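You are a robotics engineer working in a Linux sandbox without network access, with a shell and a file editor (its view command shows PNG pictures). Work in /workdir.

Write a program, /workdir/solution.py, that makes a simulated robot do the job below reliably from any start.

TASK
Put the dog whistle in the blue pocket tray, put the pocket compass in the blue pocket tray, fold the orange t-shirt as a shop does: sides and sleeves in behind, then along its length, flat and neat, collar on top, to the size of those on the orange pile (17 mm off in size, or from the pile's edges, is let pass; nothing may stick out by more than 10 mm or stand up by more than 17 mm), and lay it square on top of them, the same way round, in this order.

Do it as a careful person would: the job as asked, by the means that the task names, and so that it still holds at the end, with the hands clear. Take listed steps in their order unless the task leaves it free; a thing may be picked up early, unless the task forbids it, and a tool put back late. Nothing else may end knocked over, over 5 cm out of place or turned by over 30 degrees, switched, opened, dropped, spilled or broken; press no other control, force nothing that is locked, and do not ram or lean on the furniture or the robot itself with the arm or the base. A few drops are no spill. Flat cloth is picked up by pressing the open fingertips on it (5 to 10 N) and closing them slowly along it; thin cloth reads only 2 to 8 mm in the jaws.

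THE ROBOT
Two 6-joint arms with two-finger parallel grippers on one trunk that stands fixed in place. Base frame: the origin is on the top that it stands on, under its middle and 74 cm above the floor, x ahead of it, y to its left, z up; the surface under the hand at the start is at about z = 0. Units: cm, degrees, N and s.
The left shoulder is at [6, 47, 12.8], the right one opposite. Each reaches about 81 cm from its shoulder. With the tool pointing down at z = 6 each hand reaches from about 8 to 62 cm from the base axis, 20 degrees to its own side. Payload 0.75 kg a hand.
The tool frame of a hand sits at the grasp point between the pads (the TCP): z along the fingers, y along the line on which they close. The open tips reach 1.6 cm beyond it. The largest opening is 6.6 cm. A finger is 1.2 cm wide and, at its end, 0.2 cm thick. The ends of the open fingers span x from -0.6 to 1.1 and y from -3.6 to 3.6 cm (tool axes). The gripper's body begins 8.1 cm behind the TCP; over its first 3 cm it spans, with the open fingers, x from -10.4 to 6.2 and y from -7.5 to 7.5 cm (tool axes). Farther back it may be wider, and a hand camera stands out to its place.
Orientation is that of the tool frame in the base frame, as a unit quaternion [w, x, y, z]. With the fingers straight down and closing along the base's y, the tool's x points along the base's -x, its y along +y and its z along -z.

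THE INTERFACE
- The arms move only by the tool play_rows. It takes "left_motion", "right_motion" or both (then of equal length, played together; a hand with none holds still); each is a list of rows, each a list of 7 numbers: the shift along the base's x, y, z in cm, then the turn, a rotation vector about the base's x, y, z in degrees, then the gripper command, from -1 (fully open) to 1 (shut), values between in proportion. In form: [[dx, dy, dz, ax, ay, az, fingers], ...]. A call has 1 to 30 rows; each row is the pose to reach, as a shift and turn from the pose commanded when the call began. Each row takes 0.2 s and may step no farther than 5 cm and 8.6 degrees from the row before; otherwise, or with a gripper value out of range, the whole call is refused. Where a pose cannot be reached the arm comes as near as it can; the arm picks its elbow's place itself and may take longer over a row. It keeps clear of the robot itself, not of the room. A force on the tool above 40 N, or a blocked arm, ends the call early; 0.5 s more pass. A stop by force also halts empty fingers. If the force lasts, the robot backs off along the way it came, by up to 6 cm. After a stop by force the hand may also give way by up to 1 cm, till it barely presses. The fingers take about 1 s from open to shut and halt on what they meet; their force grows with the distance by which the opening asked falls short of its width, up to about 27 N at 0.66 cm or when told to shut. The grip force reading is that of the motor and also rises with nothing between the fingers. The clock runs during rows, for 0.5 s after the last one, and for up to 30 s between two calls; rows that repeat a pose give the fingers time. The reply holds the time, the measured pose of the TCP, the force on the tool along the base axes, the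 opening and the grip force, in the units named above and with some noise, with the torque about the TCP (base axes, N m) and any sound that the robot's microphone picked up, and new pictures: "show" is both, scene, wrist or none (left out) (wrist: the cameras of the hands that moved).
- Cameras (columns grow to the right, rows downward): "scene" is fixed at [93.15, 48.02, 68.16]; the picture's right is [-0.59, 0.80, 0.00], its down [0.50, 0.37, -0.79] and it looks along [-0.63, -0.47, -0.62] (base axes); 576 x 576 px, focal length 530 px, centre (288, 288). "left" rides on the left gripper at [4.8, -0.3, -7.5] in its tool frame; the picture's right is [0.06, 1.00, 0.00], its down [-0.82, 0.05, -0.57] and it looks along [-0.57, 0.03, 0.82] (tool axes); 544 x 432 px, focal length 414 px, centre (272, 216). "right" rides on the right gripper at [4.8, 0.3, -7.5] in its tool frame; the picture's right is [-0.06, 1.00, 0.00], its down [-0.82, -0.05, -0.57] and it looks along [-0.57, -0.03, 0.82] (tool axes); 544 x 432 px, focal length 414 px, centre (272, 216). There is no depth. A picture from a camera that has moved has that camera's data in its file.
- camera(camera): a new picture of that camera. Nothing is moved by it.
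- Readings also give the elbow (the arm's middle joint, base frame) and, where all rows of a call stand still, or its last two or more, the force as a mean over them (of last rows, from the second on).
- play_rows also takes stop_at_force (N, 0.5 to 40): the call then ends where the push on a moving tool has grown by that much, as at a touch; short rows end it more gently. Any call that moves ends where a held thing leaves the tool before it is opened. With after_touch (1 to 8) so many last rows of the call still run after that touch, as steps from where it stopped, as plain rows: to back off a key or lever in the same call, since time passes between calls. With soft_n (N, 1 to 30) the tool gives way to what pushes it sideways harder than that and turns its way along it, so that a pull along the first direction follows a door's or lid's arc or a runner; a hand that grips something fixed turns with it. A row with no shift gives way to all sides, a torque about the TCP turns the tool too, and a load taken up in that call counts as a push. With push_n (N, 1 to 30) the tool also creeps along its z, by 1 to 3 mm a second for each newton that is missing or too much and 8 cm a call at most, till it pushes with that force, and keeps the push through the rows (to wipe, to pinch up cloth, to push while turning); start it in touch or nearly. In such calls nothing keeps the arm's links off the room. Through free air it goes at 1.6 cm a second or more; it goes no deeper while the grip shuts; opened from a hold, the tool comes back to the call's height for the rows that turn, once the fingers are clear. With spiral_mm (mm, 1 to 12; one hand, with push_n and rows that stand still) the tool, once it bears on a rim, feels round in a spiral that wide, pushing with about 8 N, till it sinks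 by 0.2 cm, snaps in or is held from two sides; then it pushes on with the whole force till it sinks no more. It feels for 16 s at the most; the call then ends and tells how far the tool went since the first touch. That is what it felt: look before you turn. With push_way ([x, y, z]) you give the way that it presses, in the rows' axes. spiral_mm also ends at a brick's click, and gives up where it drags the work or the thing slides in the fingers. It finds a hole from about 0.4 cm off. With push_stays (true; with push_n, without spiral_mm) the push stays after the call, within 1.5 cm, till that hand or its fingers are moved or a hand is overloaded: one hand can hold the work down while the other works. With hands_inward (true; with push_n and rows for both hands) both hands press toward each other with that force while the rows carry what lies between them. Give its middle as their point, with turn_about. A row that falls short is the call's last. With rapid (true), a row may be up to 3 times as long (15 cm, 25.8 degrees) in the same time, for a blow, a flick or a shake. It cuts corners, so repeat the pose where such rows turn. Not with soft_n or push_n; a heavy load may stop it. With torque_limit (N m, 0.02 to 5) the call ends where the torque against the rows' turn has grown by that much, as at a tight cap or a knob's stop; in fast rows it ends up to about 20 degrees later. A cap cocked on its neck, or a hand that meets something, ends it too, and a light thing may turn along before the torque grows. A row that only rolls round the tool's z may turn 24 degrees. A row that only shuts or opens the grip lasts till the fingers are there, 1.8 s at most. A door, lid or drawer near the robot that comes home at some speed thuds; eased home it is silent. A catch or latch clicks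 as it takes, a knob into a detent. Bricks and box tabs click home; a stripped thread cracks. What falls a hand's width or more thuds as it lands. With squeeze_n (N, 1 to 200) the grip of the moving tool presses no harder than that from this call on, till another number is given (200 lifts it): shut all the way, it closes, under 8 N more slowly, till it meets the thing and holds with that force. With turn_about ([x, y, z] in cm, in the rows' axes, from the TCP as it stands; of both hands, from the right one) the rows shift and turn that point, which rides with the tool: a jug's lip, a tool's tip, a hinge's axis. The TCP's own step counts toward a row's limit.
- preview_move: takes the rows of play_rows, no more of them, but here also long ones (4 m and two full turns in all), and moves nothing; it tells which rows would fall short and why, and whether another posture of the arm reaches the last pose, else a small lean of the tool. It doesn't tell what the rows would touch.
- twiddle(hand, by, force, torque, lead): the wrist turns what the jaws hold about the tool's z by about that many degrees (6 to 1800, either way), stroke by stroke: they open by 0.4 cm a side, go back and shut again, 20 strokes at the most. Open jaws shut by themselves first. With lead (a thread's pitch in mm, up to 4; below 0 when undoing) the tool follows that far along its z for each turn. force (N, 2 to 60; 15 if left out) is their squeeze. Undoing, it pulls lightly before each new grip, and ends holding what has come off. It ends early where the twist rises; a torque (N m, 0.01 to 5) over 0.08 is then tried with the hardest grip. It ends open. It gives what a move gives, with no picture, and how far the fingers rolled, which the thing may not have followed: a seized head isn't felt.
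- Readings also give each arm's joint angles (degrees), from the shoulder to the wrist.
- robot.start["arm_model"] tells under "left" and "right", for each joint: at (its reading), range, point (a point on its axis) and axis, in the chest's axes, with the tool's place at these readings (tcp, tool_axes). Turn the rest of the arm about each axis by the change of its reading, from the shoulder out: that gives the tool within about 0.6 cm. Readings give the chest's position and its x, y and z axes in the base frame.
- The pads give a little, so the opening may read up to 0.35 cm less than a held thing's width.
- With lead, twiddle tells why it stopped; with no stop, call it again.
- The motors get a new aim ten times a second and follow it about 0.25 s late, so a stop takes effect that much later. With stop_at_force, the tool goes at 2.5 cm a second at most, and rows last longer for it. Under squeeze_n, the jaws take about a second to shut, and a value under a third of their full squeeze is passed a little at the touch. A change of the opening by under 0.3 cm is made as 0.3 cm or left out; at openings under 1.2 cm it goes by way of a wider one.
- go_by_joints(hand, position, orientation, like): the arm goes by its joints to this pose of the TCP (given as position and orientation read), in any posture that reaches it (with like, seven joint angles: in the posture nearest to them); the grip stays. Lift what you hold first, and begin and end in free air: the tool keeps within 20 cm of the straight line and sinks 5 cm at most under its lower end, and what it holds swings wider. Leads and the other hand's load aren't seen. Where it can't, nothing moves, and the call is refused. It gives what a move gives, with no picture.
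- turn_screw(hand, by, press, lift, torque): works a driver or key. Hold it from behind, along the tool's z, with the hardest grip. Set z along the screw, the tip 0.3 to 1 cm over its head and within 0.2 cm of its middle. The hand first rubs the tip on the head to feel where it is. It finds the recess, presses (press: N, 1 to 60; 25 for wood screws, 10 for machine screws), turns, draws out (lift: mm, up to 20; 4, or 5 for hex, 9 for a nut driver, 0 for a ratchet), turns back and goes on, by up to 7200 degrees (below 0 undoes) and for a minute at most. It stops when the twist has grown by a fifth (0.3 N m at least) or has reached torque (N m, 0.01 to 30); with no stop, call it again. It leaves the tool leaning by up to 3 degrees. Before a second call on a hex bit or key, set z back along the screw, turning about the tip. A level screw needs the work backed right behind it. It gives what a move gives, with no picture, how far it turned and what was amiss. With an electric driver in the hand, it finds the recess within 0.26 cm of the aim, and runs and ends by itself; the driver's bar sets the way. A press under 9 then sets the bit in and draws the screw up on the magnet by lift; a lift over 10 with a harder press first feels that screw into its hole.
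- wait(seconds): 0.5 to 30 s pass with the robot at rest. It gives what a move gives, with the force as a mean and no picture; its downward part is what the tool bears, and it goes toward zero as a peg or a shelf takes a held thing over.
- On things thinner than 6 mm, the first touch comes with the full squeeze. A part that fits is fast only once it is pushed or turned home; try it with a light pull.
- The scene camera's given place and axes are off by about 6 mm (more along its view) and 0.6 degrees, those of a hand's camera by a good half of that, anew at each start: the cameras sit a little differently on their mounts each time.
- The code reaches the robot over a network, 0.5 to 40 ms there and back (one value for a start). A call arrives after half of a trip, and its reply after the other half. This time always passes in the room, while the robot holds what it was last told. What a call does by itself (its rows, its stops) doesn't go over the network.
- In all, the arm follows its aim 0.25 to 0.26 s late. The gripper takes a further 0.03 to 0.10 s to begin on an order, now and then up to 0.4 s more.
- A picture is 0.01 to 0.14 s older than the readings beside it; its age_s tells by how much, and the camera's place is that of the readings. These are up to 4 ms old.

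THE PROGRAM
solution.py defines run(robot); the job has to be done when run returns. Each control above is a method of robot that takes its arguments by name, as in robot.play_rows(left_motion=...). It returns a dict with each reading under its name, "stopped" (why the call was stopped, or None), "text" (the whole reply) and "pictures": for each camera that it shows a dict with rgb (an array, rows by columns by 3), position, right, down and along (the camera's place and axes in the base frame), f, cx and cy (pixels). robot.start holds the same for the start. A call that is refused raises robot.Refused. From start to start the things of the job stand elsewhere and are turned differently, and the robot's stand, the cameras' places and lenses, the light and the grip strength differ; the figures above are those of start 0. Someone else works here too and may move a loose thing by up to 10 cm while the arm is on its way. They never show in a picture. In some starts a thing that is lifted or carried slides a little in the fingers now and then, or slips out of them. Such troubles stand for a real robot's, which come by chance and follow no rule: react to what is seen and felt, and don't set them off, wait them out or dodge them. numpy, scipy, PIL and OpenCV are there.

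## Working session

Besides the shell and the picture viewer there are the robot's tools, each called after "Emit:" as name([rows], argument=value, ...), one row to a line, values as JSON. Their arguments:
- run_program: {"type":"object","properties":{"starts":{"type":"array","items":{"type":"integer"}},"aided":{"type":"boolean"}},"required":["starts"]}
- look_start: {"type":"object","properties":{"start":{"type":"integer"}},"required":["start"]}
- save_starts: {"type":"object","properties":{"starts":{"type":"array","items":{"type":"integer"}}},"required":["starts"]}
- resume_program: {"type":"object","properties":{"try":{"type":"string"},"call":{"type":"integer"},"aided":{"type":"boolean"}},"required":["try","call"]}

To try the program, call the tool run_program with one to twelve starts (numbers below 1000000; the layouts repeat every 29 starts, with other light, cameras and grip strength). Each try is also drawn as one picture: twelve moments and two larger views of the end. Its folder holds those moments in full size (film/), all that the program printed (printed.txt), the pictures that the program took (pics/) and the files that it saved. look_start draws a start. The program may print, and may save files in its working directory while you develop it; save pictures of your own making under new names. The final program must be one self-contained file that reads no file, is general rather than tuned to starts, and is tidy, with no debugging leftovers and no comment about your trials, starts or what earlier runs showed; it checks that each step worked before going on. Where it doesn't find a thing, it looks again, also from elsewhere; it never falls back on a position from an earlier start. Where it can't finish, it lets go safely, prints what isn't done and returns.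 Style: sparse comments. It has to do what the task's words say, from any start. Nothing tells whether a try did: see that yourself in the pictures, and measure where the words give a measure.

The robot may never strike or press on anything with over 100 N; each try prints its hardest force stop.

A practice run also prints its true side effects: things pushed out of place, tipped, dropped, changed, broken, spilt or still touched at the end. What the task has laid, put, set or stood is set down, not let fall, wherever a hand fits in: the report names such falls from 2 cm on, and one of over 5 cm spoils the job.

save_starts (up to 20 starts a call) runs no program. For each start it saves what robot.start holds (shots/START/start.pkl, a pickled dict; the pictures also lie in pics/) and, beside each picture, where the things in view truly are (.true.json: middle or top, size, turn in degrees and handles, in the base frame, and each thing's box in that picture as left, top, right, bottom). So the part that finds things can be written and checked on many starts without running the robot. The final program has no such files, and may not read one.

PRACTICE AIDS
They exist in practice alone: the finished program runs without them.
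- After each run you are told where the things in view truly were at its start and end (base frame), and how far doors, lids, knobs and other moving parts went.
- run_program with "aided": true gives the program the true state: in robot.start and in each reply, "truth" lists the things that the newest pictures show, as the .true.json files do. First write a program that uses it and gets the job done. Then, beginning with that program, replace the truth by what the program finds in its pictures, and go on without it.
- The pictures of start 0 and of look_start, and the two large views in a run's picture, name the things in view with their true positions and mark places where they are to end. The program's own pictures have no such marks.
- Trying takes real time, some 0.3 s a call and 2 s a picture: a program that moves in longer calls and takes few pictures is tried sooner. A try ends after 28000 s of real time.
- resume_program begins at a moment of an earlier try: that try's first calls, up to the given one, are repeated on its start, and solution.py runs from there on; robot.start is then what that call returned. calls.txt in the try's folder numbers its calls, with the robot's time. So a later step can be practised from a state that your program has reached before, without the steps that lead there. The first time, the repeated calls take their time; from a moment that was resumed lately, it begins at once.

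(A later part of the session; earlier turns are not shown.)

```bash
cd /workdir; cat dev/cloth.py dev/flat.py
```

```text
TIPS = 1.6


@dataclass(frozen=True)
class Grip:
    """A pinch at the cloth's edge: one fingertip stands `depth` inside the edge, the other on the table."""
    edge: np.ndarray
    inward: np.ndarray
    depth: float = 2.8
    skew: float = 60.0
    z: float = 0.0

    def held(self):
        return self.edge + self.depth * self.inward

    def closing(self, pose):
        """The way along which the fingers close, pointing into the cloth."""
        way = left_of(along(pose.yaw))
        return way * np.sign(way @ self.inward)

    def askew(self, pose, way):
        return wrap(heading(self.closing(pose)) - heading(way), 180)


def tips_of(pose):
    return pose.p + TIPS * pose.axes()[:, 2]


def posed(tips, yaw, lean, gap=0.0):
    pose = Pose(tips, yaw, vec(*lean), gap)
    return pose.to(tips - TIPS * pose.axes()[:, 2])


def clear_of_each_other(choices):
    """From each hand's (cost, pose, shift) the cheapest poses that leave room between the arms, or None."""
    ranked = [sorted(found, key=lambda f: f[0])[:50] for found in choices.values()]
    for choice in sorted(product(*ranked), key=lambda c: sum(f[0] for f in c)):
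        poses = {h: f[1] for h, f in zip(choices, choice)}
        if len(poses) == 1 or (room(poses) > 2 and room({h: q.to(q.p + shift) for h, (_, q, shift) in zip(choices, choice)}) > 1.5
                               and room({h: above(h, q, 9) for h, q in poses.items()}) > 2):
            return poses
    return None


def in_the_way(pose, obstacles):
    """How much nearer than it should the hand comes to things on the table, given as boxes with their heights."""
    fingers = [(x, side * (pose.gap / 2 + out), z) for side in (1, -1) for x, out, z in ((0, 0.3, 1.6), (-1, 1.6, -2), (1, 1.6, -2), (0, 3, -5))]
    points = pose.p + np.vstack([fingers, BODY]) @ pose.axes().T
    return max((np.minimum(height + 1 - points[:, 2], 0.7 - box.outside(points[:, :2])).max() for box, height in obstacles), default=0)


def effort(arms, hand, pose, shift):
    """Zero where the hand can easily go from the pose by `shift`."""
    for q in (pose, pose.to(pose.p + shift)):
        if strain(hand, q) > 2:
            return np.inf
    return max(0, *(max(strain(hand, q), 3 * in_the_way(q, arms.obstacles.values())) for q in (pose, pose.to(pose.p + shift))))


def pinch_choices(arms, hand, grip, then, flip):
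    b, gap = bearing(hand, grip.edge), grip.depth + 1.0
    for skew, half_turn in product(np.arange(-grip.skew, grip.skew + 1, 10), (90, 270)):
        closing = along(heading(grip.inward) + skew)
        yaw = b + wrap(heading(closing) + half_turn - b)
        askew = 0 if flip is None else wrap(heading(closing) - heading(flip), 180)
        awkward = (skew / (25 if flip is None else 50)) ** 2 + (askew / 35) ** 2 + 0.004 * abs(yaw - b)
        awkward += 0.2 * max(0, abs(yaw - b) - 135, abs(yaw + then - 2 * askew - b) - 135)
        for lean in range(-30, 49, 6) if abs(askew) < 62 or grip.skew < 20 else ():
            pose = posed(at(grip.held() - gap / 2 * closing, grip.z + 0.01 * abs(lean)), yaw, lean * along(yaw), gap)
            cost = effort(arms, hand, pose, at(gap / 2 * closing, 0))
            if cost <= 2:
                yield cost + awkward + (lean / 25) ** 2, pose, at(gap / 2 * closing, 0)


def pinch_poses(arms, grips, then=0.0, flip=None, goals=None):
    """Poses with both fingertips on the table, from which the cloth can be turned by `then` and flipped along `flip`."""
    swings = {h: wrap(bearing(h, goals[h]) - bearing(h, g.edge)) if goals else 0 for h, g in grips.items()}
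    return clear_of_each_other({h: list(pinch_choices(arms, h, g, then - swings[h], flip)) for h, g in grips.items()})


def come_down(arms, poses):
    idle = [h for h in HANDS if h not in poses and arms.aim[h].gap > 0]
    arms.go(raised(arms, [*poses, *idle], 14), parked(*idle, *(h for h in poses if len(poses) > 1 and arms.aim[h].p[2] > 33)) or {},
            {h: above(h, q, 9) for h, q in poses.items()}, {**{h: q.up(2.8) for h, q in poses.items()}, "pace": 3.5})
    arms.settle(poses, 0.35, (1, 1, 0))


def pinch(arms, grips, poses):
    """Presses the open fingertips down and closes the outer one up to the one that stands on the cloth."""
    if poses is None:
        raise Mishap("the cloth is out of reach")
    come_down(arms, poses)
    shut = {h: q.to(q.p + at(0.4 * q.gap * grips[h].closing(q), 0)).but(gap=0) for h, q in poses.items()}
    arms.move({h: q.up(0.1) for h, q in poses.items()}, {**poses, "rows": 3}, {h: poses[h].blend(q, 0.3).but(gap=0) for h, q in shut.items()},
              {**shut, "rows": 2}, shut, push_n=6, push_way=[0, 0, -1])
    check_hold(arms, poses)


def check_hold(arms, hands):
    if min(arms.gap(h) for h in hands) < 0.05:
        raise Mishap("a hand has no cloth in it")


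def tipped(hand, tips, yaw, lean=(0.0, 0.0), gap=0.0):
    """The pose that has the fingertips at a point; the hand leans as far as it must to keep clear and to reach."""
    pose = posed(tips, yaw, lean, gap)
    for k, post in enumerate((vec(0, 0), SHOULDER[hand][:2])):
        for _ in range(16):
            if cramp(hand, pose)[k] > 0:
                pose = posed(tips, yaw, pose.lean + 3 * unit(post - tips[:2]), gap)
    return posed(tips, yaw, eased(hand, pose).lean, gap)


def guided(arms, tracks, turns=None, leans=None, lead=0):
    """Legs that take the fingertips along their tracks; past the first `lead` points the hands turn and take on the leans."""
    def pose(hand, tips, t):
        now = arms.aim[hand]
        return tipped(hand, tips, now.yaw + t * (turns or {}).get(hand, 0), (1 - t) * now.lean + t * (leans or {}).get(hand, vec(0, 0)))
    count = len(next(iter(tracks.values())))
    return [roomy({h: pose(h, track[i], max(0, i + 1 - lead) / (count - lead)) for h, track in tracks.items()}) for i in range(count)]


def roomy(poses):
    """Leans two hands away from each other about their fingertips till there is room between them."""
    for _ in range(12):
        if len(poses) < 2 or room(poses) > 2:
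            break
        poses = {h: posed(tips_of(q), q.yaw, q.lean + 3 * unit((poses[other(h)].p - q.p)[:2]), q.gap) for h, q in poses.items()}
    return poses


def abreast(middles, across, span):
    """Tracks for both hands, `span` apart on either side of a middle track."""
    across = np.broadcast_to(across, (len(middles), 2))
    return {h: [p + at(side * span / 2 * a, 0) for p, a in zip(middles, across)] for h, side in zip(HANDS, (1, -1))}


def release_choices(arms, hand, tips, yaw, inward, most):
    for tilt, side in product(range(most, -31, -10), range(-48, 49, 6)):
        pose = posed(tips, yaw, tilt * inward + side * left_of(inward))
        cost = effort(arms, hand, pose, at(-2 * inward, 0.5))
        if cost <= 2:
            yield cost + (most - tilt) / 12 + (side / 25) ** 2, pose, at(-2 * inward, 0.5)


def release_poses(arms, ends, yaws, inwards, most=35):
    """Poses that point the fingers toward the cloth as far as can be, so that what they hold falls flat."""
    return clear_of_each_other({h: list(release_choices(arms, h, ends[h], yaws[h], inwards[h], most)) for h in ends})


def let_go(arms, ways, stroke=2.5, gap=1.8):
    """Opens each hand a little while it strokes on along its way, and lifts it."""
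    def leg(on, up):
        return {h: tipped(h, tips_of(arms.aim[h]) + at(on * way, up), arms.aim[h].yaw, arms.aim[h].lean, gap) for h, way in ways.items()}
    arms.move(leg(0, 0), {**leg(stroke, 0.6), "rows": 2}, leg(stroke, 9))


def hoist(arms, middle, across, span, leans=None, twists=None):
    """Lifts the cloth between the hands till it hangs below `middle`, with the line between them along `across`."""
    left, right = (tips_of(arms.aim[h]) for h in HANDS)
    start, turn = (left + right) / 2, wrap(heading(across) - heading(left - right))
    steps = np.linspace(0, 1, 6)[1:]
    middles = [at(start + t * (middle - start), start[2] + t ** 0.7 * (middle - start)[2]) for t in steps]
    widths = [(1 - t) * norm(left - right) / span + t for t in steps]
    tracks = abreast(middles, [w * along(heading(left - right) + t * turn) for t, w in zip(steps, widths)], span)
    arms.move(*guided(arms, tracks, {h: turn + (twists or {}).get(h, 0) for h in HANDS}, leans), pace=4.4)
    check_hold(arms, HANDS)


ARC = ((1, 1), (0.83, 0.9), (0.64, 0.75), (0.42, 0.55), (0.22, 0.35), (0.08, 0.16), (0, 0))


def sweep(end, way, height, travel):
    """Points of a track that comes down to `end` from `height` above it and `travel` before it."""
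    return [end + at(-back * travel * way, up * height) for back, up in ARC]


def give_up_hold(arms, spot=(28, 16)):
    """Lowers whatever cloth is held to a free spot and lets it go."""
    held = [h for h in HANDS if arms.aim[h].gap == 0 and arms.gap(h) > 0.05 and arms.aim[h].p[2] > 6]
    for h in HANDS:
        if h not in held:
            arms.move({h: arms.aim[h].but(gap=4)}, {h: raised(arms, [h], 14)[h].but(gap=4)})
            arms.go(parked(h))
    if held:
        tips = {h: tips_of(arms.aim[h]) for h in held}
        shift = spot - np.mean(list(tips.values()), 0)[:2]
        arms.move(*[{h: tipped(h, at(p[:2] + shift, z or p[2]), arms.aim[h].yaw, arms.aim[h].lean) for h, p in tips.items()} for z in (None, 2.5)])
        let_go(arms, {h: vec(0, 0) for h in held})


@dataclass(frozen=True)
class Site:
    pile: Box
    tray: Box
    front: float

    def right(self):
        """The least y at which cloth lies clear of the pile and the tray."""
        return max(box.ring()[:, 1].max() for box in (self.pile, self.tray))

    def bench(self):
        """Where the shirt lies while it is folded."""
        return Lie(vec(np.clip(self.front - 2, 54.5, 56.3), 1.5), 180)

    def spread(self):
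        """The place nearest to the bench where the whole shirt lies clear of the pile and the tray."""
        lies = [Lie(self.bench().top + (0, y), 180) for y in np.arange(0, 14, 0.5)]
        return next((lie for lie in lies if min(box.outside(lie.place(WHOLE[0])).min() for box in (self.pile, self.tray)) > 2), lies[-1])


def look_over(arms, site, centre, distance=64, z=0.4):
    """The loose shirt, seen from above by both hands and again wherever a finger or the picture's edge cuts it off."""
    shots = []
    for hand in ("left", "right", "left", "right"):
        hand = hand if centre[1] < 20 else "left"
        arms.go(raised(arms, HANDS, 12), {**parked(other(hand)), hand: view_pose(hand, centre, distance, arms.aim[hand])})
        shots.append(arms.look(hand))
        sheet = Sheet(shots, site.pile, site.front, z)
        if sheet.area < 100:
            centre, distance = vec(32, 55 - 25 * len(shots)), 64
        elif len(sheet.gaps) > 1:
            centre, distance = np.median(sheet.gaps, 0), min(distance, 50)
        elif len(shots) > 1 or centre[1] >= 20:
            break
    if sheet.area < 100:
        raise Unfinished("the t-shirt is not to be seen")
    return sheet


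def lay_crosswise(arms, site, span):
    """Hangs the shirt up between the hands and lays it down trailing, toward the trunk."""
    end = vec(np.clip(site.front - 31.5, 16.5, 19), max(site.right() + 4, -13) + span / 2, 1)
    track = sweep(end, vec(-1, 0), 35, 37)
    hoist(arms, track[0], vec(0, 1), span)
    arms.move(*guided(arms, abreast(track[1:], vec(0, 1), span)), pace=4.4)
    check_hold(arms, HANDS)
    let_go(arms, {"left": vec(0, 1), "right": vec(0, -1)})


def take(arms, grips, then=0.0, flip=None):
    poses = pinch_poses(arms, grips, then, flip)
    pinch(arms, grips, poses)
    return poses


def shake_out(arms, site, grip):
    """Trails the shirt from one end, takes the far tip as well and lays it down stretched between the two."""
    take(arms, {"left": grip})
    goal = vec(min(34, site.front - 20), 52, 2.5)
    track = sweep(goal, vec(0, 1), 51, 56)
    start = tips_of(arms.aim["left"])
    arms.move(*guided(arms, {"left": [at(0.7 * start + 0.3 * track[0], 30), *track]}), pace=4.4)
    bundle = Sheet([survey(arms, "right", vec(goal[0], 14), 56)], site.pile, site.front)
    check_hold(arms, ["left"])
    tips = bundle.corners() if bundle.area > 50 else []
    if not tips:
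        raise Mishap("the far tip is not to be seen")
    tip, inward, _ = max(tips, key=lambda c: norm(c[0] - goal[:2]) + 0.35 * c[0][0] - c[2] / 25)
    take(arms, {"right": Grip(tip, inward)})
    lay_crosswise(arms, site, min(45, norm(tip - goal[:2]) + 4))


def fetch(arms, sheet):
    """The right hand brings cloth that the left one can't reach to the middle of the table."""
    points, _, normals = sheet.outline(1)
    for k in np.argsort(np.linalg.norm(points - (36, -10), axis=1))[::8]:
        grips = {"right": Grip(points[k], -normals[k])}
        if pinch_poses(arms, grips):
            take(arms, grips)
            arms.move(raised(arms, ["right"], 35))
            return give_up_hold(arms)
    raise Unfinished("the t-shirt is out of reach")


def cuff_of(sheet, lie, side, within=8):
    across, down = lie.axes() * [[side], [1]]
    return sheet.corner(lie.place(CUFF * (side, 1)), -across, within)


def hem_of(sheet, lie, side, within=6):
    across, down = lie.axes() * [[side], [1]]
    return sheet.corner(lie.place(HEM * (side, 1)), -unit(across + down), within)


def by_hand(corners):
    """Grips for two corners, the left hand taking the one that lies nearer to it."""
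    if any(c is None for c in corners):
        return None
    corners = sorted(corners, key=lambda c: norm(c[0] - SHOULDER["left"][:2]) - norm(c[0] - SHOULDER["right"][:2]))
    return {h: Grip(*c[:2]) for h, c in zip(HANDS, corners)}


def turn_needed(grips):
    return wrap(90 - heading(grips["left"].edge - grips["right"].edge))


def spread_cuffs(arms, sheet, lie):
    """Grips for the cuffs, if both lie free, far apart and within reach."""
    grips = by_hand([cuff_of(sheet, lie, side, 9) for side in (1, -1)])
    if grips and sheet.area > 780 and matched(lie, sheet) > 0.33 and norm(grips["left"].edge - grips["right"].edge) > 36:
        return pinch_poses(arms, grips, turn_needed(grips)) and grips
    return None


def flat_hem(sheet, lie):
    """Grips for the hem's corners, if the lower body lies flat."""
    grips = by_hand([hem_of(sheet, lie, side, 8) for side in (1, -1)])
    if grips and matched(lie, sheet, part(vec(0, 43), 20)) > 0.55 and 27 < norm(grips["left"].edge - grips["right"].edge) < 35:
        return grips
    return None


def lay_by_cuffs(arms, site, grips):
    take(arms, grips, turn_needed(grips))
    lay_crosswise(arms, site, 45)


def lay_by_hem(arms, site, grips):
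    """Lifts the shirt by its hem and lays it down with the hem by the trunk."""
    line = grips["left"].held() - grips["right"].held()
    poses = take(arms, grips, turn_needed(grips), left_of(line))
    twists = {h: -grips[h].askew(q, left_of(line)) for h, q in poses.items()}
    end, span = at(site.spread().place((0, 41.7)), 0.8), norm(line) + 1.2
    hoist(arms, end + (43.5, 0, 45.2), vec(0, 1), span, twists=twists)
    tracks = abreast([end + (43.5, 0, 41.7), *sweep(end, vec(-1, 0), 37.5, 42)], vec(0, 1), span)
    inwards = {h: along(twists[h]) for h in HANDS}
    ends = release_poses(arms, {h: t[-1] for h, t in tracks.items()}, {h: arms.aim[h].yaw + twists[h] for h in HANDS}, inwards)
    arms.move(*guided(arms, tracks, twists, ends and {h: q.lean for h, q in ends.items()}), pace=4.8)
    check_hold(arms, HANDS)
    let_go(arms, {h: -way for h, way in inwards.items()}, 2.0)


def as_spread(sheet, site):
    """The shirt's place, if it lies flat and face down with its hem by the trunk."""
    lie = best_lie(sheet)
    across = lie.local(GRID[sheet.cells])[:, 0]
    good = abs(wrap(lie.turn - 180)) < 15 and matched(lie, sheet) > 0.6 and min(-across.min(), across.max()) > 17
    return lie if good and sheet.ink < 8 and flat_hem(sheet, lie) else None


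def loose_ends(arms, sheet, face_up):
    """Grips by which the left hand can take the shirt up, the most promising first."""
    ends = sheet.lobes() if sheet.area < 420 else []
    ends += sorted(sheet.corners(), key=lambda c: c[0][0] + c[0][1] if face_up else -c[0][1])
    return [grip for grip in (Grip(*end[:2], 3.2) for end in ends) if pinch_poses(arms, {"left": grip})]


def flatten(arms, site, sheet):
    """Lays the shirt down anew till it is spread out for folding."""
    rng, steps = np.random.default_rng(len(sheet.points)), []
    for _ in range(14):
        lie = best_lie(sheet)
        face_up = abs(wrap(lie.turn)) > 120 and sheet.ink >= 8
        hem = flat_hem(sheet, lie)
        cuffs = not hem and sheet.ink < 10 and spread_cuffs(arms, sheet, lie)
        try:
            if hem and not face_up and steps[-3:] != ["hem"] * 3:
                steps.append("hem")
                lay_by_hem(arms, site, hem)
            elif cuffs and steps[-2:] != ["cuffs"] * 2:
                steps.append("cuffs")
                lay_by_cuffs(arms, site, cuffs)
            elif ends := loose_ends(arms, sheet, hem and face_up):
                steps.append("shake")
                shake_out(arms, site, ends[rng.integers(len(ends)) if steps[-4:] == ["shake"] * 4 else 0])
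            else:
                fetch(arms, sheet)
        except Mishap:
            give_up_hold(arms)
        sheet = look_over(arms, site, vec(32, 10))
        if lie := as_spread(sheet, site):
            return sheet, lie
    raise Unfinished("the t-shirt could not be spread out")
```

```bash
cd /workdir; cat dev/fold.py dev/pile.py dev/job.py dev/exp.py
```

```text
WIDTH = 17.6
LENGTH = 44.3
SHORT = 1.0
HALF_FOLDED = resampled(np.vstack([HALF, [(-WIDTH / 2, 43), (-WIDTH / 2, 2), (-5.4, 0), (-3, 1)]]))[:2]


def page_turn(start, end, rise=0.7, count=8):
    """A track over a fold line, low enough not to lift what stays on the table."""
    height = rise * norm((end - start)[:2]) / 2 + 0.6
    return [start + (end - start) * (1 - np.cos(a)) / 2 + height * np.sin(a) * UP for a in np.linspace(0, np.pi, count + 1)[1:]]


def mirrored(v, normal):
    return v - 2 * (v @ normal) * normal


def rotated(v, by):
    return norm(v) * along(heading(v) + by)


def turn_over(arms, grips, way, tracks, turn=0.0, lead=0, tilt=35, gap=1.8, stroke=2.0):
    """Pinches the cloth and takes it along the tracks, so that it is flipped along `way` and turned by `turn`."""
    ends = {h: track[-1] for h, track in tracks.items()}
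    poses = pinch_poses(arms, grips, turn, way, ends)
    if not poses:
        raise Mishap("the cloth is out of reach")
    turns = {h: turn - 2 * grips[h].askew(q, way) for h, q in poses.items()}
    inwards = {h: rotated(mirrored(grips[h].closing(q), way), turn) for h, q in poses.items()}
    final = release_poses(arms, ends, {h: q.yaw + turns[h] for h, q in poses.items()}, inwards, tilt)
    if not final:
        raise Mishap("the cloth's new place is out of reach")
    pinch(arms, grips, poses)
    legs = guided(arms, tracks, turns, {h: q.lean for h, q in final.items()}, lead)
    for stage in filter(None, (legs[:lead], legs[lead:])):
        arms.move(*stage, pace=3.2)
        arms.settle(poses, 0.4, (1, 1, 0))
        check_hold(arms, poses)
    let_go(arms, {h: -inward for h, inward in inwards.items()}, stroke, gap)


def side_grips(sheet, lie, side):
    """Grips for the sleeve's outer corner and the hem's corner on one side."""
    across, down = lie.axes() * [[side], [1]]
    sleeve = [c for c in sheet.corners() if (c[0] - lie.top) @ down < 26 and (c[0] - lie.top) @ across > 16]
    points = sheet.outline(1)[0]
    points = points[(points - lie.top) @ down < 26]
    cuff = max(sleeve, key=lambda c: c[0] @ (across - 0.3 * down), default=(points[(points @ across).argmax()], -across))
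    hem = hem_of(sheet, lie, side)
    if hem is None:
        raise Mishap("the side does not lie flat")
    own = HANDS[int(across[1] < 0)]
    return {own: Grip(*cuff[:2]), other(own): Grip(hem[0], -unit(across + down))}


def side_track(lie, held, line):
    u, v = held
    return page_turn(at(lie.place(held), 0.3), at(lie.place((2 * line - u, v)), 1.0))


def fold_right(arms, site, sheet, lie):
    """Draws the shirt to the bench by its right side, and folds that side over the back."""
    grips = side_grips(sheet, lie, -1)
    goal = Lie(vec(lie.top[0], site.bench().top[1]), 180)
    pull = lie.place((0, 38))[1] - goal.top[1] > 1.5
    tracks = {}
    for h, line in (("right", -WIDTH / 2 - 0.7), ("left", -WIDTH / 2 + 0.1)):
        held = lie.local(grips[h].held())
        tracks[h] = side_track(goal if pull else lie, held, line)
        if pull:
            start, end = grips[h].held(), goal.place(held + (1.3, 0))
            tracks[h] = [at(0.7 * start + 0.3 * end, 5), at(end, 5.5), *(at(p, max(p[2], 4.5 - i)) for i, p in enumerate(tracks[h][1:]))]
    turn_over(arms, grips, lie.axes()[0], tracks, wrap(180 - lie.turn) * pull, 2 * pull)


def right_edge(sheet, lie):
    """How far the cloth reaches to the right of the shirt's middle, at the chest and at the hem."""
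    u, v = lie.local(GRID[sheet.cells]).T
    return [np.percentile(np.append(u[np.abs(v - down) < 3], 0), 0.3) for down in (12, 38)]


def as_half(sheet, site):
    """The shirt's place, if its right side is well folded."""
    lie = best_lie(sheet, HALF_FOLDED)
    widest = lie.local(GRID[sheet.cells])[:, 0].min()
    good = abs(wrap(lie.turn - 180)) < 15 and matched(lie, sheet, HALF_FOLDED) > 0.6 and widest > -WIDTH / 2 - 2.2
    return lie if good and max(right_edge(sheet, lie)) < -WIDTH / 2 + 1.8 else None


def fold_left(arms, site, sheet, lie):
    grips = side_grips(sheet, lie, 1)
    lines = dict(zip(HANDS, np.add(right_edge(sheet, lie), (WIDTH + 0.7, WIDTH - 0.1))))
    turn_over(arms, grips, -lie.axes()[0], {h: side_track(lie, lie.local(g.held()), lines[h]) for h, g in grips.items()})


def as_oblong(sheet, length, widths):
    """The box round the cloth, pointing away from the collar, if the cloth fills it and is of about this size."""
    box = box_round(GRID[sheet.cells])
    if abs(box.axis[0]) < 0.7:
        box = Box(box.centre, left_of(box.axis), box.size[::-1])
    box, fill = box.toward(vec(-1, 0)), sheet.area / box.size.prod()
    hanging = max(0, length - box.size[0]) if box.point(-box.size[0] / 2, 0)[0] > sheet.front - 2.5 else 0
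    box = Box(box.point(-hanging / 2, 0), box.axis, box.size + (hanging, 0))
    return box if fill > 0.84 and hanging < 12 and abs(box.size[0] - length) < 2.6 and widths[0] < box.size[1] < widths[1] else None


def as_strip(sheet, site):
    return as_oblong(sheet, LENGTH, (16.3, 19.8))


def as_packet(sheet, site):
    return as_oblong(sheet, (LENGTH + SHORT) / 2 - 1, (17, 20.4))


def reach_of(sheet, box, aside=None, ahead=None):
    """The least and greatest extent of the cloth along the box at `aside`, or across it at `ahead`."""
    local = box.local(GRID[sheet.cells])
    k, place = (1, aside) if ahead is None else (0, ahead)
    run = local[np.abs(local[:, k] - place) < 1, 1 - k]
    if not len(run):
        raise Mishap("the shirt is not folded straight")
    return np.percentile(run, 0.5), np.percentile(run, 99.5)


def end_grips(sheet, box, inset, depth=3.0):
    """Grips near both corners of the end that the box points to."""
    grips = {}
    for h, edge, side in zip(HANDS, reach_of(sheet, box, ahead=box.size[0] / 2 - 5), (1, -1)):
        aside = edge + inset * side
        grips[h] = Grip(box.point(reach_of(sheet, box, aside)[1], aside), -box.axis, depth, 10)
    return grips


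def fold_length(arms, site, sheet, strip):
    """Folds the hem up to the shoulders."""
    grips, line, tracks = end_grips(sheet, strip, 2.4), strip.point(SHORT / 2, 0), {}
    for h, side in zip(HANDS, (-1, 1)):
        start = grips[h].held() + 0.4 * side * left_of(strip.axis)
        tracks[h] = page_turn(at(start, 0.3), at(line + mirrored(start - line, strip.axis), 2.0))
    turn_over(arms, grips, -strip.axis, tracks)


def fold_shirt(arms, site, sheet):
    """Folds the shirt on the table, and begins anew where a fold has come out badly."""
    folds, shapes = (fold_right, fold_left, fold_length), (as_spread, as_half, as_strip, as_packet)
    views = (64, 0.4, 22), (56, 1.0, 22), (46, 1.5, 12)
    for _ in range(4):
        sheet, shape = flatten(arms, site, sheet)
        stage = tries = 0
        while shape and tries < 3:
            try:
                folds[stage](arms, site, sheet, shape)
            except Mishap:
                give_up_hold(arms)
            distance, z, down = views[stage]
            sheet = look_over(arms, site, site.bench().place((0, down)), distance, z)
            if shape := shapes[stage + 1](sheet, site):
                stage, tries = stage + 1, 0
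                if stage == len(folds):
                    return sheet, shape
            else:
                shape, tries = shapes[stage](sheet, site), tries + 1
    raise Unfinished("the t-shirt could not be folded neatly")


FOLDED_HALF = np.array([(0, -10), (3, -10.3), (5.3, -11.3), (8.9, -9.2), (8.6, 9.3), (7.3, 10.6)])
FOLDED = resampled(np.vstack([FOLDED_HALF, FOLDED_HALF[:0:-1] * (-1, 1)]))[:2]
NOWHERE = Box(vec(-99, 0), vec(1, 0), vec(0, 0))


def fitted_pile(shots, guess, z=3.4):
    sheet = Sheet(shots, NOWHERE, 99, z)
    if not len(sheet.points):
        return None
    lie = max((Lie(guess.centre + shift, heading(guess.axis)).refined(sheet, FOLDED) for shift in product((-3, 0, 3), repeat=2)),
              key=lambda lie: matched(lie, sheet, FOLDED))
    return Box(lie.top, along(lie.turn), PILE) if matched(lie, sheet, FOLDED) > 0.6 else None


def pile_in(shots, near):
    """The pile nearest to a place, pointing from the collars past the print to the fold."""
    cells = min(pieces(orange_cells(shots, 3.4), 4000), key=lambda c: norm(middle(c) - near), default=None)
    if cells is None:
        return None
    box = box_round(GRID[cells])
    ink = (shots[-1].cam.plan(shots[-1].printed(), PILE_TOP) > 0.5) & (box.outside(GRID) < -3)
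    if cells.sum() * CELL ** 2 < 0.8 * box.size.prod() or ink.sum() * CELL ** 2 < 6:
        return None
    return fitted_pile(shots, box.toward(middle(ink) - box.centre))


def find_pile(arms, shots):
    found = pieces(orange_cells([s for s in shots if s.cam.p[2] > 35], 3.4), 1500)
    found.sort(key=lambda cells: -cells.sum() / box_round(GRID[cells]).size.prod())
    for spot in (*map(middle, found[:2]), vec(28, -30), vec(28, -48), vec(12, -28), vec(44, -30)):
        if pile := pile_in([survey(arms, "right", spot, 50)], spot):
            return pile
    raise Unfinished("the pile of folded shirts is not to be seen")


def see_pile(arms, guess):
    """The pile's place, from a look straight down on it."""
    shots = []
    for distance in (44, 54, 64):
        shots.append(survey(arms, "right", guess.centre, distance))
        if pile := fitted_pile(shots, guess) or pile_in(shots[-1:], guess.centre):
            return pile
    return find_pile(arms, shots)


def between(a, b, t):
    return Box(a.centre + t * (b.centre - a.centre), rotated(a.axis, t * wrap(heading(b.axis) - heading(a.axis))), a.size)


def clearance(box, others):
    posts = [box.outside(p) - r for p, r in ((vec(0, 0), 5), (SHOULDER["right"][:2], 10))]
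    return min(*posts, *(min(o.outside(box.ring()).min(), box.outside(o.ring()).min()) for o in others))


def route(start, goal, others):
    """Places for the pile to pass on its way, so that it keeps clear of the other things."""
    def stops(changes):
        direct = [between(start, goal, t) for t in (0.25, 0.6)]
        return [start, *(Box(b.centre + c[:2], rotated(b.axis, 3 * c[2]), b.size) for b, c in zip(direct, changes.reshape(2, 3))), goal]

    def cost(changes):
        boxes = stops(changes)
        passed = [between(a, b, t) for a, b in zip(boxes, boxes[1:]) for t in (0.2, 0.4, 0.6, 0.8, 1)]
        return 0.02 * changes @ changes + sum(max(0, 2 - clearance(box, others)) ** 2 for box in passed)

    return stops(optimize.minimize(cost, np.zeros(6), method="Powell", options={"xtol": 0.1, "ftol": 0.02}).x)


def slide_pile(arms, pile, goal, others, top=PILE_TOP, force=5):
    """Presses the open fingertips on the pile and steers it over the table."""
    stops = route(pile, goal, others)
    yaws = heading(pile.axis) + np.unwrap([heading(b.axis) - heading(pile.axis) for b in stops], period=360)

    def poses_for(roll, lean):
        return [posed(at(box.centre, top), yaw + roll, lean * along(yaw + roll), OPEN) for box, yaw in zip(stops, yaws)]

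    def cost(choice):
        return abs(choice[0]) / 30 + abs(choice[1]) + 5 * max(0, *(strain("right", q) for q in poses_for(*choice)))

    legs = [{"right": q} for q in poses_for(*min(product((0, 90, -90), range(-24, 49, 4)), key=cost))]
    come_down(arms, legs[0])
    arms.move({"right": legs[0]["right"].up(0.1)}, {**legs[0], "rows": 4}, *({**leg, "pace": 1.8} for leg in legs[1:]), legs[-1],
              push_n=force, push_way=[0, 0, -1])
    arms.go(raised(arms, ["right"], 18))


def bring_pile(arms, pile, goal, others):
    """Slides the pile till it stands at the goal; gives its place."""
    for _ in range(3):
        if norm(pile.centre - goal.centre) < 1.5 and abs(wrap(heading(pile.axis) - heading(goal.axis))) < 6:
            break
        slide_pile(arms, pile, goal, others)
        pile = see_pile(arms, goal)
    return pile


def lay_on_pile(arms, sheet, packet, pile):
    """Lifts the packet by its fold and lays it on the pile with its other face up."""
    grips = end_grips(sheet, packet, 2.2)
    held = {h: packet.local(g.held()) for h, g in grips.items()}
    ahead, aside = np.mean(list(held.values()), 0)
    span, hang = abs(held["left"][1] - held["right"][1]) + 1.0, packet.size[0] / 2 + ahead + 0.5
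    start = at(packet.point(ahead, aside), 0.3)
    rise = [start + at(-0.9 * (1 - np.cos(a)) * hang * packet.axis, np.sin(a) * hang) for a in np.radians((20, 45, 75))]
    lay = sweep(at(pile.point(8.3, 0), PILE_TOP + 1.6), pile.axis, hang + 1.5, hang + 2)
    turn = wrap(heading(pile.axis) - heading(-packet.axis))
    middles = [*rise, at(0.5 * (rise[-1] + lay[0]), lay[0][2] + 1), *lay]
    acrosses = [rotated(left_of(-packet.axis), turn * min(1, i / 4)) for i in range(len(middles))]
    turn_over(arms, grips, -packet.axis, abreast(middles, acrosses, span), turn, 5, 45, 3.0, 2.5)


def overhang(arms, pile):
    """How far cloth reaches beyond the pile; without limit if the print doesn't show."""
    arms.go(raised(arms, HANDS, 18), parked("left"))
    shot = survey(arms, "right", pile.point(4, 0), 56)
    cells = orange_cells([shot], PILE_TOP + 1) & (np.abs(GRID - pile.centre) < 35).all(-1)
    ink = (shot.cam.plan(shot.printed(), PILE_TOP + 2) > 0.5) & (pile.outside(GRID) < -3)
    return max(pile.outside(GRID[piece]).max() for piece in pieces(cells, 200)) if ink.sum() * CELL ** 2 > 6 else np.inf


def take_off(arms, site):
    """Moves the shirt from on or beside the pile to the left of the table."""
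    for _ in range(3):
        sheet = Sheet([survey(arms, "left", site.pile.point(8, 6), 64)], site.pile, site.front)
        grips = loose_ends(arms, sheet, False) if sheet.area > 50 else []
        try:
            take(arms, {"left": (*grips, Grip(site.pile.point(9, 3), -site.pile.axis, 4.0, z=PILE_TOP))[0]})
            arms.move(raised(arms, ["left"], 48))
            check_hold(arms, ["left"])
            return give_up_hold(arms, (32, 36))
        except Mishap:
            give_up_hold(arms, (32, 36))


def stack_shirt(arms, site, sheet, packet):
    """Brings the pile up to the packet, lays that on top and slides the pile back; true if the shirt lies on it."""
    arms.go(parked("left"))
    home = see_pile(arms, site.pile)
    goal = Box(packet.point(packet.size[0] / 2 + 14, 0), -packet.axis, PILE)
    site = replace(site, pile=bring_pile(arms, home, goal, [site.tray, packet]))
    del arms.obstacles["pile"]
    laid = False
    for _ in range(3):
        try:
            lay_on_pile(arms, sheet, packet, site.pile)
            laid = overhang(arms, site.pile) < 3
            break
        except Mishap:
            give_up_hold(arms, (32, 30))
        sheet = look_over(arms, site, packet.centre, 46, 1.5)
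        if not (packet := as_packet(sheet, site)):
            break
    if laid:
        slide_pile(arms, site.pile, home, [site.tray], PILE_TOP + 1.4)
    else:
        take_off(arms, site)
        bring_pile(arms, see_pile(arms, site.pile), home, [site.tray])
    arms.obstacles["pile"] = home, PILE_TOP
    return laid


def do_job(arms, todo):
    shots = first_look(arms)
    table, pile = Table(shots), find_pile(arms, shots)
    guesses = {kind: agreed(shots, kind, table) for kind in ("tray", "whistle", "compass")}
    guesses = {kind: None if cells is None else middle(cells) for kind, cells in guesses.items()}
    tray = see_tray(arms, guesses["tray"], table)[1]
    for kind, end in (("whistle", -1), ("compass", 1)):
        tray = stow(arms, kind, end, guesses[kind], tray, table, pile)
        todo.pop(0)
    site = Site(pile, tray, table.edge)
    arms.obstacles = {"pile": (pile, PILE_TOP), "tray": (tray, TRAY_TOP)}
    heap = Sheet([shot for shot in shots if shot.cam.p[2] > 35], pile, site.front)
    centre = middle(heap.cells) if heap.area > 50 else vec(32, 25)
    for _ in range(3):
        if stack_shirt(arms, site, *fold_shirt(arms, site, look_over(arms, site, centre, 46))):
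            todo.pop(0)
            return
        centre = vec(32, 32)


def run(robot):
    arms = Arms(robot)
    todo = ["putting the whistle in the tray", "putting the compass in the tray", "folding the t-shirt and laying it on the pile"]
    try:
        do_job(arms, todo)
    except (Unfinished, Mishap) as trouble:
        print(f"Stopped: {trouble}.")
    try:
        give_up_hold(arms)
    except Mishap as trouble:
        print(f"The hands could not be parked: {trouble}.")
    if todo:
        print(f"Not done: {'; '.join(todo)}.")


ORDER = [1, 3, 4, 7, 12, 13, 14, 16, 20, 23, 24, 28]
K = ORDER.index(START % 29) if START % 29 in ORDER else 0


def stereo(A, name, centre):
    tag(name)
    A.go(raised(A, HANDS, 16), parked('left'))
    for dy in (-8, 8):
        A.go({'right': view_pose('right', centre + (0, dy), 53, A.aim['right'])}); A.look('right')
    log('* stereo', name)
    true_shirt(A, None)


def pat(A, pile, spots, force):
    yaw = heading(pile.axis) + 90
    first = True
    for ahead, aside in spots:
        p = at(pile.point(ahead, aside), PILE_TOP + 1.2)
        q = min((posed(p, yaw, l * along(yaw), OPEN) for l in range(0, 49, 4)), key=lambda q: max(0, strain('right', q)))
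        if first: A.go(raised(A, ['right'], 16), {'right': above('right', q, 8)})
        first = False
        A.move({'right': above('right', q, 5)}, {'right': q.up(2.5)})
        A.move({'right': q, 'rows': 2}, {'right': q, 'rows': 3}, push_n=force, push_way=[0, 0, -1])
        A.move({'right': above('right', q, 5)})


_overhang, _slide, _stack = overhang, slide_pile, stack_shirt


def overhang(A, pile):
    r = _overhang(A, pile)
    stereo(A, 'piled', pile.centre)
    if r < 3:
        pat(A, pile, [(5, 7), (-1, 7), (-1, -7), (5, -7)], (4, 10)[K % 2])
        stereo(A, 'patted', pile.centre)
    return r


def slide_pile(A, pile, goal, others, top=PILE_TOP):
    _slide(A, pile, goal, others, top, 5 if top == PILE_TOP else (5, 10)[K // 2 % 2])
    if top != PILE_TOP:
        stereo(A, 'back', goal.centre)
```

```bash
cd /workdir; cat dev/dev.py; cat tools/lib.py tools/states.py tools/flat.sh tools/steps.sh tools/final.py
```

```text
import os, time, pickle, re, traceback
LOG = open("log.txt", "w") if os.path.exists("printed.txt") else None
START = int(re.findall(r"start(\d+)", os.getcwd())[-1]) if "start" in os.getcwd() else -1
T0 = time.time()
np.set_printoptions(precision=1, suppress=True, legacy='1.25')
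_move, _settle, _look = Arms.move, Arms.settle, Arms.look
NSHOT, TAG, ARMS = [0], [""], []


def log(*a):
    print(*a, file=LOG, flush=True)


def tag(t):
    TAG[0] = t


def state(A, hands, what):
    L = A.last
    log(f" t={L['clock']} r={time.time()-T0:.0f} {what} " + " | ".join(
        f"{h[0]} p={A.read(h).p} e={A.read(h).p - A.aim[h].p} tr={A.trim[h]} F={vec(*L[h + '_force']).round()} w={A.gap(h)}" for h in hands))
    if L["stopped"]: log("   STOP", L["stopped"][:200])
    for l in L["text"].split("\n"):
        if "out of reach" in l or "sound" in l: log("   ", l[:220])


def move(self, *legs, **options):
    try:
        _move(self, *legs, **options)
    finally:
        state(self, [h for h in HANDS if any(h in l for l in legs)], "push" if "push_n" in options else "move")


def settle(self, hands, *a, **k):
    t = self.last["clock"]
    _settle(self, hands, *a, **k)
    if self.last["clock"] != t: state(self, hands, "settle")


class Spy:
    def __init__(self, robot):
        self._r = robot

    def __getattr__(self, k):
        return getattr(self._r, k)

    def camera(self, camera):
        self.reply = self._r.camera(camera=camera)
        return self.reply


def look(self, name):
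    shot = _look(self, name)
    r = {**self.last, **self.robot.reply}
    self.truth = r.get("truth")
    pickle.dump(dict(cam=name, state={k: v for k, v in r.items() if k not in ("pictures", "arm_model", "truth")}, pic=r["pictures"][name],
                     truth=self.truth, tag=TAG[0], errors=self.cal.errors), open(f"shot{NSHOT[0]:03d}.pkl", "wb"))
    pickle.dump({k: getattr(self, k) for k in ("way", "trim", "sent")} | dict(errors=self.cal.errors, aim={h: vars(q) for h, q in self.aim.items()}), open(f"arms{NSHOT[0]:03d}.pkl", "wb"))
    log(f"   shot {NSHOT[0]} {name} {TAG[0]} t={r['clock']}")
    NSHOT[0] += 1
    return shot


Arms.move, Arms.settle, Arms.look = move, settle, look


def brief(v):
    if isinstance(v, Sheet): return f"Sheet(area {v.area:.0f} ink {v.ink:.0f})"
    if isinstance(v, Box): return f"Box({v.centre} {heading(v.axis):.0f} {v.size})"
    if isinstance(v, Lie): return f"Lie({v.top} {v.turn:.0f})"
    if isinstance(v, Grip): return f"Grip({v.edge})"
    if isinstance(v, Site): return ""
    if isinstance(v, (tuple, list)): return "(" + " ".join(map(brief, v[:4])) + ")"
    if isinstance(v, dict): return "{" + " ".join(map(brief, v.values())) + "}"
    if isinstance(v, np.ndarray): return str(v) if v.size < 5 else ""
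    if isinstance(v, float): return f"{v:.1f}"
    return str(v) if isinstance(v, (str, int, bool, type(None))) else ""


COUNT = {}


def traced(name, label=None, after=None):
    f = globals()[name]

    def g(*a, **k):
        if label:
            COUNT[label] = COUNT.get(label, 0) + 1
            tag(f"{label}{COUNT[label]}")
        t = ARMS[0].last["clock"] if ARMS else 0
        try:
            r = f(*a, **k)
        except (Mishap, Unfinished) as e:
            log(f"* t={t} {name}", *filter(None, map(brief, a)), "FAILED", e)
            raise
        log(f"* t={t} {name}", *filter(None, map(brief, a)), "->", brief(r))
        if after: after(r, *a)
        return r
    globals()[name] = g


def true_shirt(A, cam="scene"):
    if cam: A.look(cam)
    for t in A.truth or []:
        if t["name"] == "orange t-shirt": log("   shirt", {k: t.get(k) for k in ("centre", "size", "yaw", "own_corners", "neck", "lies_open", "top_z")})
        if t["name"].startswith("folded"): log("   pile", t["centre"], t["yaw"])


def after_look(sheet, A, *a):
    lie = best_lie(sheet)
    log("*    lie", brief(lie), "match %.2f" % matched(lie, sheet), "hem %.2f" % matched(lie, sheet, part(vec(0, 43), 20)), brief(box_round(GRID[sheet.cells])))
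    if A.truth: true_shirt(A, None)


for name, label in dict(first_look="cal", find_pile="findpile", stow="stow", shake_out="shake", lay_by_cuffs="cuffs", lay_by_hem="hem", fetch="fetch",
                        fold_right="right", fold_left="left", fold_length="length", bring_pile="bring", lay_on_pile="lay", take_off="off").items():
    traced(name, label)
for name in "see_tray pick_up set_down bring_nearer in_tray as_spread as_half as_strip as_packet right_edge see_pile slide_pile overhang give_up_hold".split():
    traced(name)
traced("look_over", None, after_look)
_run, _init = run, Arms.__init__


def init(self, robot):
    _init(self, robot)
    ARMS[:] = [self]


Arms.__init__ = init


def run(robot):
    try:
        _run(Spy(robot))
    except Exception:
        log(traceback.format_exc())
        print("EXC", traceback.format_exc().splitlines()[-1][:100])
"""exec this to get all pieces plus helpers for saved shots"""
import sys,glob,pickle,re,os,time
sys.path.insert(0,'/workdir/tools')
for _n in 'core cal arms see things shirt cloth flat fold pile'.split():
    if os.path.exists(f'/workdir/dev/{_n}.py'): exec(open(f'/workdir/dev/{_n}.py').read())
from shots import load,dirs
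from sheet import sheet as contact
np.set_printoptions(precision=1,suppress=True,linewidth=170)
log=print
def shot_of(s,errors=None):
    t=Shot(s['cam'],{**s['state'],'pictures':{s['cam']:s['pic']}});C=Calibration();C.errors=s['errors'] if errors is None else errors
    t.cam=C.camera(t);t.tag=s['tag'];t.truth=s['truth'];return t
def true_pile(s):
    T=[t for t in s['truth'] if t['name'].startswith('folded')]
    return Box(vec(*T[0]['centre'][:2]),along(T[0]['yaw']-90),vec(22.9,18.9)) if T else Box(vec(0,-90),vec(1,0),vec(1,1))
class Plan:
    def __init__(s,shot,x=(0,64),y=(-16,48),px=6,z=.4):
        s.x,s.y,s.px=x,y,px
        G=np.stack(np.meshgrid(np.arange(x[1],x[0],-1/px),np.arange(y[1],y[0],-1/px),indexing='ij'),-1)
        u=np.clip(shot.cam.pixel(G,z),-9,9999).astype(np.float32);s.im=cv2.remap(shot.rgb,u[...,0],u[...,1],cv2.INTER_CUBIC)
    def uv(s,p): return int(round((s.y[1]-p[1])*s.px)),int(round((s.x[1]-p[0])*s.px))
    def dots(s,P,c=(0,0,255),r=0):
        for p in P: cv2.circle(s.im,s.uv(p),r,c,-1)
    def line(s,P,c=(0,0,255)): cv2.polylines(s.im,[np.array([s.uv(p) for p in P])],True,c)
    def text(s,t,p,c=(0,0,255)): cv2.putText(s.im,t,tuple(np.add(s.uv(p),(-7,4))),0,.4,c)
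    def marks(s,truth):
        for t in truth or []:
            if t['name']=='orange t-shirt' and 'own_corners' in t:
                for n,p in zip(('H0','H1','S2','S3','N'),t['own_corners']+[t['neck']]): s.text(n,p)
"""states.py OUT COLS RUN STARTS TAGREGEX [px x0 x1 y0 y1]: one merged top-down view per tagged look (bundle looks are skipped)"""
exec(open('/workdir/tools/lib.py').read())
out,cols,run,starts,tag=sys.argv[1:6];px,x0,x1,y0,y1=[float(a) for a in sys.argv[6:]] or (3.6,0,62,-22,44)
ims=[];labs=[]
for r in run.split('+'):
  for d in dirs(r,starts):
    S=load(d);groups=[];cur=[]
    for l in open(d+'/log.txt'):
        m=re.match(r'   shot (\d+)',l)
        if m: cur.append(int(m[1]))
        elif l.startswith('* t='):
            if ' look_over' in l and cur: groups.append(cur)
            cur=[]
    for g in groups:
        if not re.search(tag,S[g[-1]]['tag']): continue
        P=None
        for j in g[::-1]:
            sh=shot_of(S[j]);Q=Plan(sh,(x0,x1),(y0,y1),px)
            if P is None: P=Q;continue
            sh.rgb=np.repeat(255*np.uint8(~grown(sh.hidden(),4))[...,None],3,2);M=Plan(sh,(x0,x1),(y0,y1),px).im[...,0]>200
            P.im[M]=Q.im[M]
        P.marks(S[g[-1]]['truth']);ims.append(P.im);labs.append(f"{d.split('/')[-1].replace('_start','/')} #{g[0]} {S[g[-1]]['tag']}")
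contact(ims,out,int(cols),None,labs)
#!/bin/bash
for k in ${2//,/ }; do echo "== $k"; grep -E '^\* ' /workdir/runs/$1_start$k/log.txt | grep -E 'shake_out|lay_by|fetch|look_over|  lie|fold_|as_strip.*Box|as_packet.*Box|overhang|lay_on|take_off|smooth' | sed -E 's/ +/ /g; s/\[ /[/g; s/^\* //; s/Grip|Box|Sheet| -> None|t=[0-9.]+ look_over .*-> |lie Lie//g; s/hem ([0-9.]+) .*/h\1/; s/match /m/; s/\[22.9 18.9\]//g; s/(fold_[a-z]+|as_strip|as_packet|lay_on_pile) \(area [0-9]+ ink [0-9]+\)/\1/; s/t=[0-9.]+ as_/as_/' | paste -sd' ' | sed -E 's/ t=([0-9]+)\.[0-9] (shake|lay|fetch|fold|take|smooth)/\n\1 \2/g' | cut -c1-${W:-170}; done
#!/bin/bash
# steps.sh RUN STARTS(comma) [regex]
for k in ${2//,/ }; do echo "== $k"; grep -E '^\* |STOP|Traceback|Error' /workdir/runs/$1_start$k/log.txt | grep -E "${3:-.}" | sed -E 's/ +/ /g; s/\[ /[/g; s/^\* //; s/Grip|Box|Sheet| -> None//g; s/\[22.9 18.9\]//g' | cut -c1-${W:-130}; done
"""final.py OUT COLS RUN STARTS TAGREGEX: top view and height map of tagged stereo pairs, in the frame of the true pile (or packet)"""
exec(open('/workdir/tools/lib.py').read())
def relief_on(shots,G,px,zs,win=0.6):
    ims=[]
    for s in shots:
        g=np.log(s.rgb.astype(np.float32).mean(-1)+4);k=s.cam.f/norm(s.cam.p-at(G.mean((0,1)),4))
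        ims.append((blur(g,max(.5,.1*k))-blur(g,.5*k),(~s.hidden()).astype(np.float32)))
    vol=[]
    for z in zs:
        P=[]
        for s,(b,m) in zip(shots,ims):
            u=np.clip(s.cam.pixel(G,z),-9,9999).astype(np.float32)
            a=cv2.remap(b,u[...,0],u[...,1],cv2.INTER_LINEAR);w=cv2.remap(m,u[...,0],u[...,1],cv2.INTER_LINEAR)
            P.append(np.clip(a/(np.sqrt(blur(a*a,win/px))+1e-4),-2,2)*w)
        vol.append(sum(blur(P[i]*P[j],win/px) for i in range(len(P)) for j in range(i)))
    vol=np.array(vol);return zs[vol.argmax(0)],vol.max(0)
if __name__=='__main__':
    out,cols,run,starts,tag=sys.argv[1:6];ims=[];labs=[];px=.11
    for r in run.split('+'):
      for d in dirs(r,starts):
        S=load(d)
        for name in sorted({s['tag'] for s in S if re.search(tag,s['tag'])},key=lambda t:[s['tag'] for s in S].index(t)):
            g=[s for s in S if s['tag']==name];w=[s for s in g if s['cam']!='scene'][:3]
            T=[t for s in g for t in s['truth'] or [] if t['name']=='orange t-shirt']
            if len(w)<2: continue
            on=name not in('packet',);base=4.2*on
            if on:
                P=[t for s in g for t in s['truth'] or [] if t['name'].startswith('folded') and t['centre'][2]>2]
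                box=Box(vec(*P[0]['centre'][:2]),along(P[0]['yaw']-90),PILE)
            else: box=Box(vec(*T[0]['centre'][:2]),vec(1,0),PILE)
            a,b=np.meshgrid(np.arange(16,-16,-px),np.arange(14,-14,-px),indexing='ij')
            G=box.centre+a[...,None]*box.axis+b[...,None]*left_of(box.axis)
            sh=[shot_of(s) for s in w];z,sc=relief_on(sh,G,px,np.arange(-.2,base+7,.2))
            im=[cv2.remap(s.rgb,*np.moveaxis(s.cam.pixel(G,base+1.5).astype(np.float32),-1,0),cv2.INTER_CUBIC) for s in sh[:2]]
            im=np.where((b>0)[...,None],*(im if sh[0].cam.p[1]>sh[1].cam.p[1] else im[::-1])).copy()
            c=cv2.applyColorMap(np.uint8(np.clip((z-base)/5,0,1)*255),cv2.COLORMAP_JET)[...,::-1].copy();c[sc<.2]=0
            q=np.int32([((14-s*9.45)/px,(16-t*11.45)/px) for s,t in((1,1),(1,-1),(-1,-1),(-1,1))])
            for i in(im,c): cv2.polylines(i,[q],True,(255,255,255) if i is c else (0,0,255))
            inner=(np.abs(a)<9)&(np.abs(b)<7.5)&(sc>.2)
            ims+=[im,c];labs+=[d.split('/')[-1].replace('_start','/')+' '+name,f"top {T[0]['top_z']-base:.1f} med {np.median(z[inner])-base:.1f}" if T else '']
    contact(ims,out,int(cols),None,labs)
```

```bash
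cd /workdir; export OMP_NUM_THREADS=1; python3 tools/final.py view/a.png 6 022 1,3,4,13,16,24 'patted|back' && echo ok; grep -h "shirt {" runs/022_start16/log.txt | tail -4; cat runs/022_start16/printed.txt | head; ls runs/022_start16 | head -30
```

```text
ok
   shirt {'centre': [44.1, 0.1, 1.4], 'size': None, 'yaw': None, 'own_corners': [[53.3, -1.4, 2.4], [54.4, 3.1, 1.5], [47.7, -1.8, 2.4], [49.4, 1.8, 1.1]], 'neck': [55.1, 1.0, 0.3], 'lies_open': 0.26, 'top_z': 4.6}
   shirt {'centre': [22.1, 0.1, 5.9], 'size': None, 'yaw': None, 'own_corners': [[14.5, -5.5, 4.3], [15.3, 4.7, 4.3], [18.9, -1.3, 5.0], [15.3, 0.9, 4.9]], 'neck': [9.6, 1.6, 4.3], 'lies_open': 0.28, 'top_z': 8.1}
   shirt {'centre': [22.3, 0.3, 5.6], 'size': None, 'yaw': None, 'own_corners': [[14.7, -5.3, 4.3], [15.7, 5.2, 4.3], [19.0, -1.0, 4.9], [15.4, 1.0, 5.0]], 'neck': [9.9, 1.7, 4.3], 'lies_open': 0.29, 'top_z': 7.9}
   shirt {'centre': [24.1, -24.2, 5.6], 'size': None, 'yaw': None, 'own_corners': [[16.2, -29.3, 4.3], [17.6, -19.0, 4.3], [20.8, -25.4, 4.9], [17.2, -23.3, 5.0]], 'neck': [11.7, -22.3, 4.3], 'lies_open': 0.28, 'top_z': 7.8}
arms000.pkl
arms001.pkl
arms002.pkl
arms003.pkl
arms004.pkl
arms005.pkl
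arms006.pkl
arms007.pkl
arms008.pkl
arms009.pkl
arms010.pkl
arms011.pkl
arms012.pkl
arms013.pkl
arms014.pkl
arms015.pkl
arms016.pkl
arms017.pkl
arms018.pkl
arms019.pkl
arms020.pkl
arms021.pkl
arms022.pkl
arms023.pkl
arms024.pkl
arms025.pkl
arms026.pkl
arms027.pkl
arms028.pkl
arms029.pkl
```

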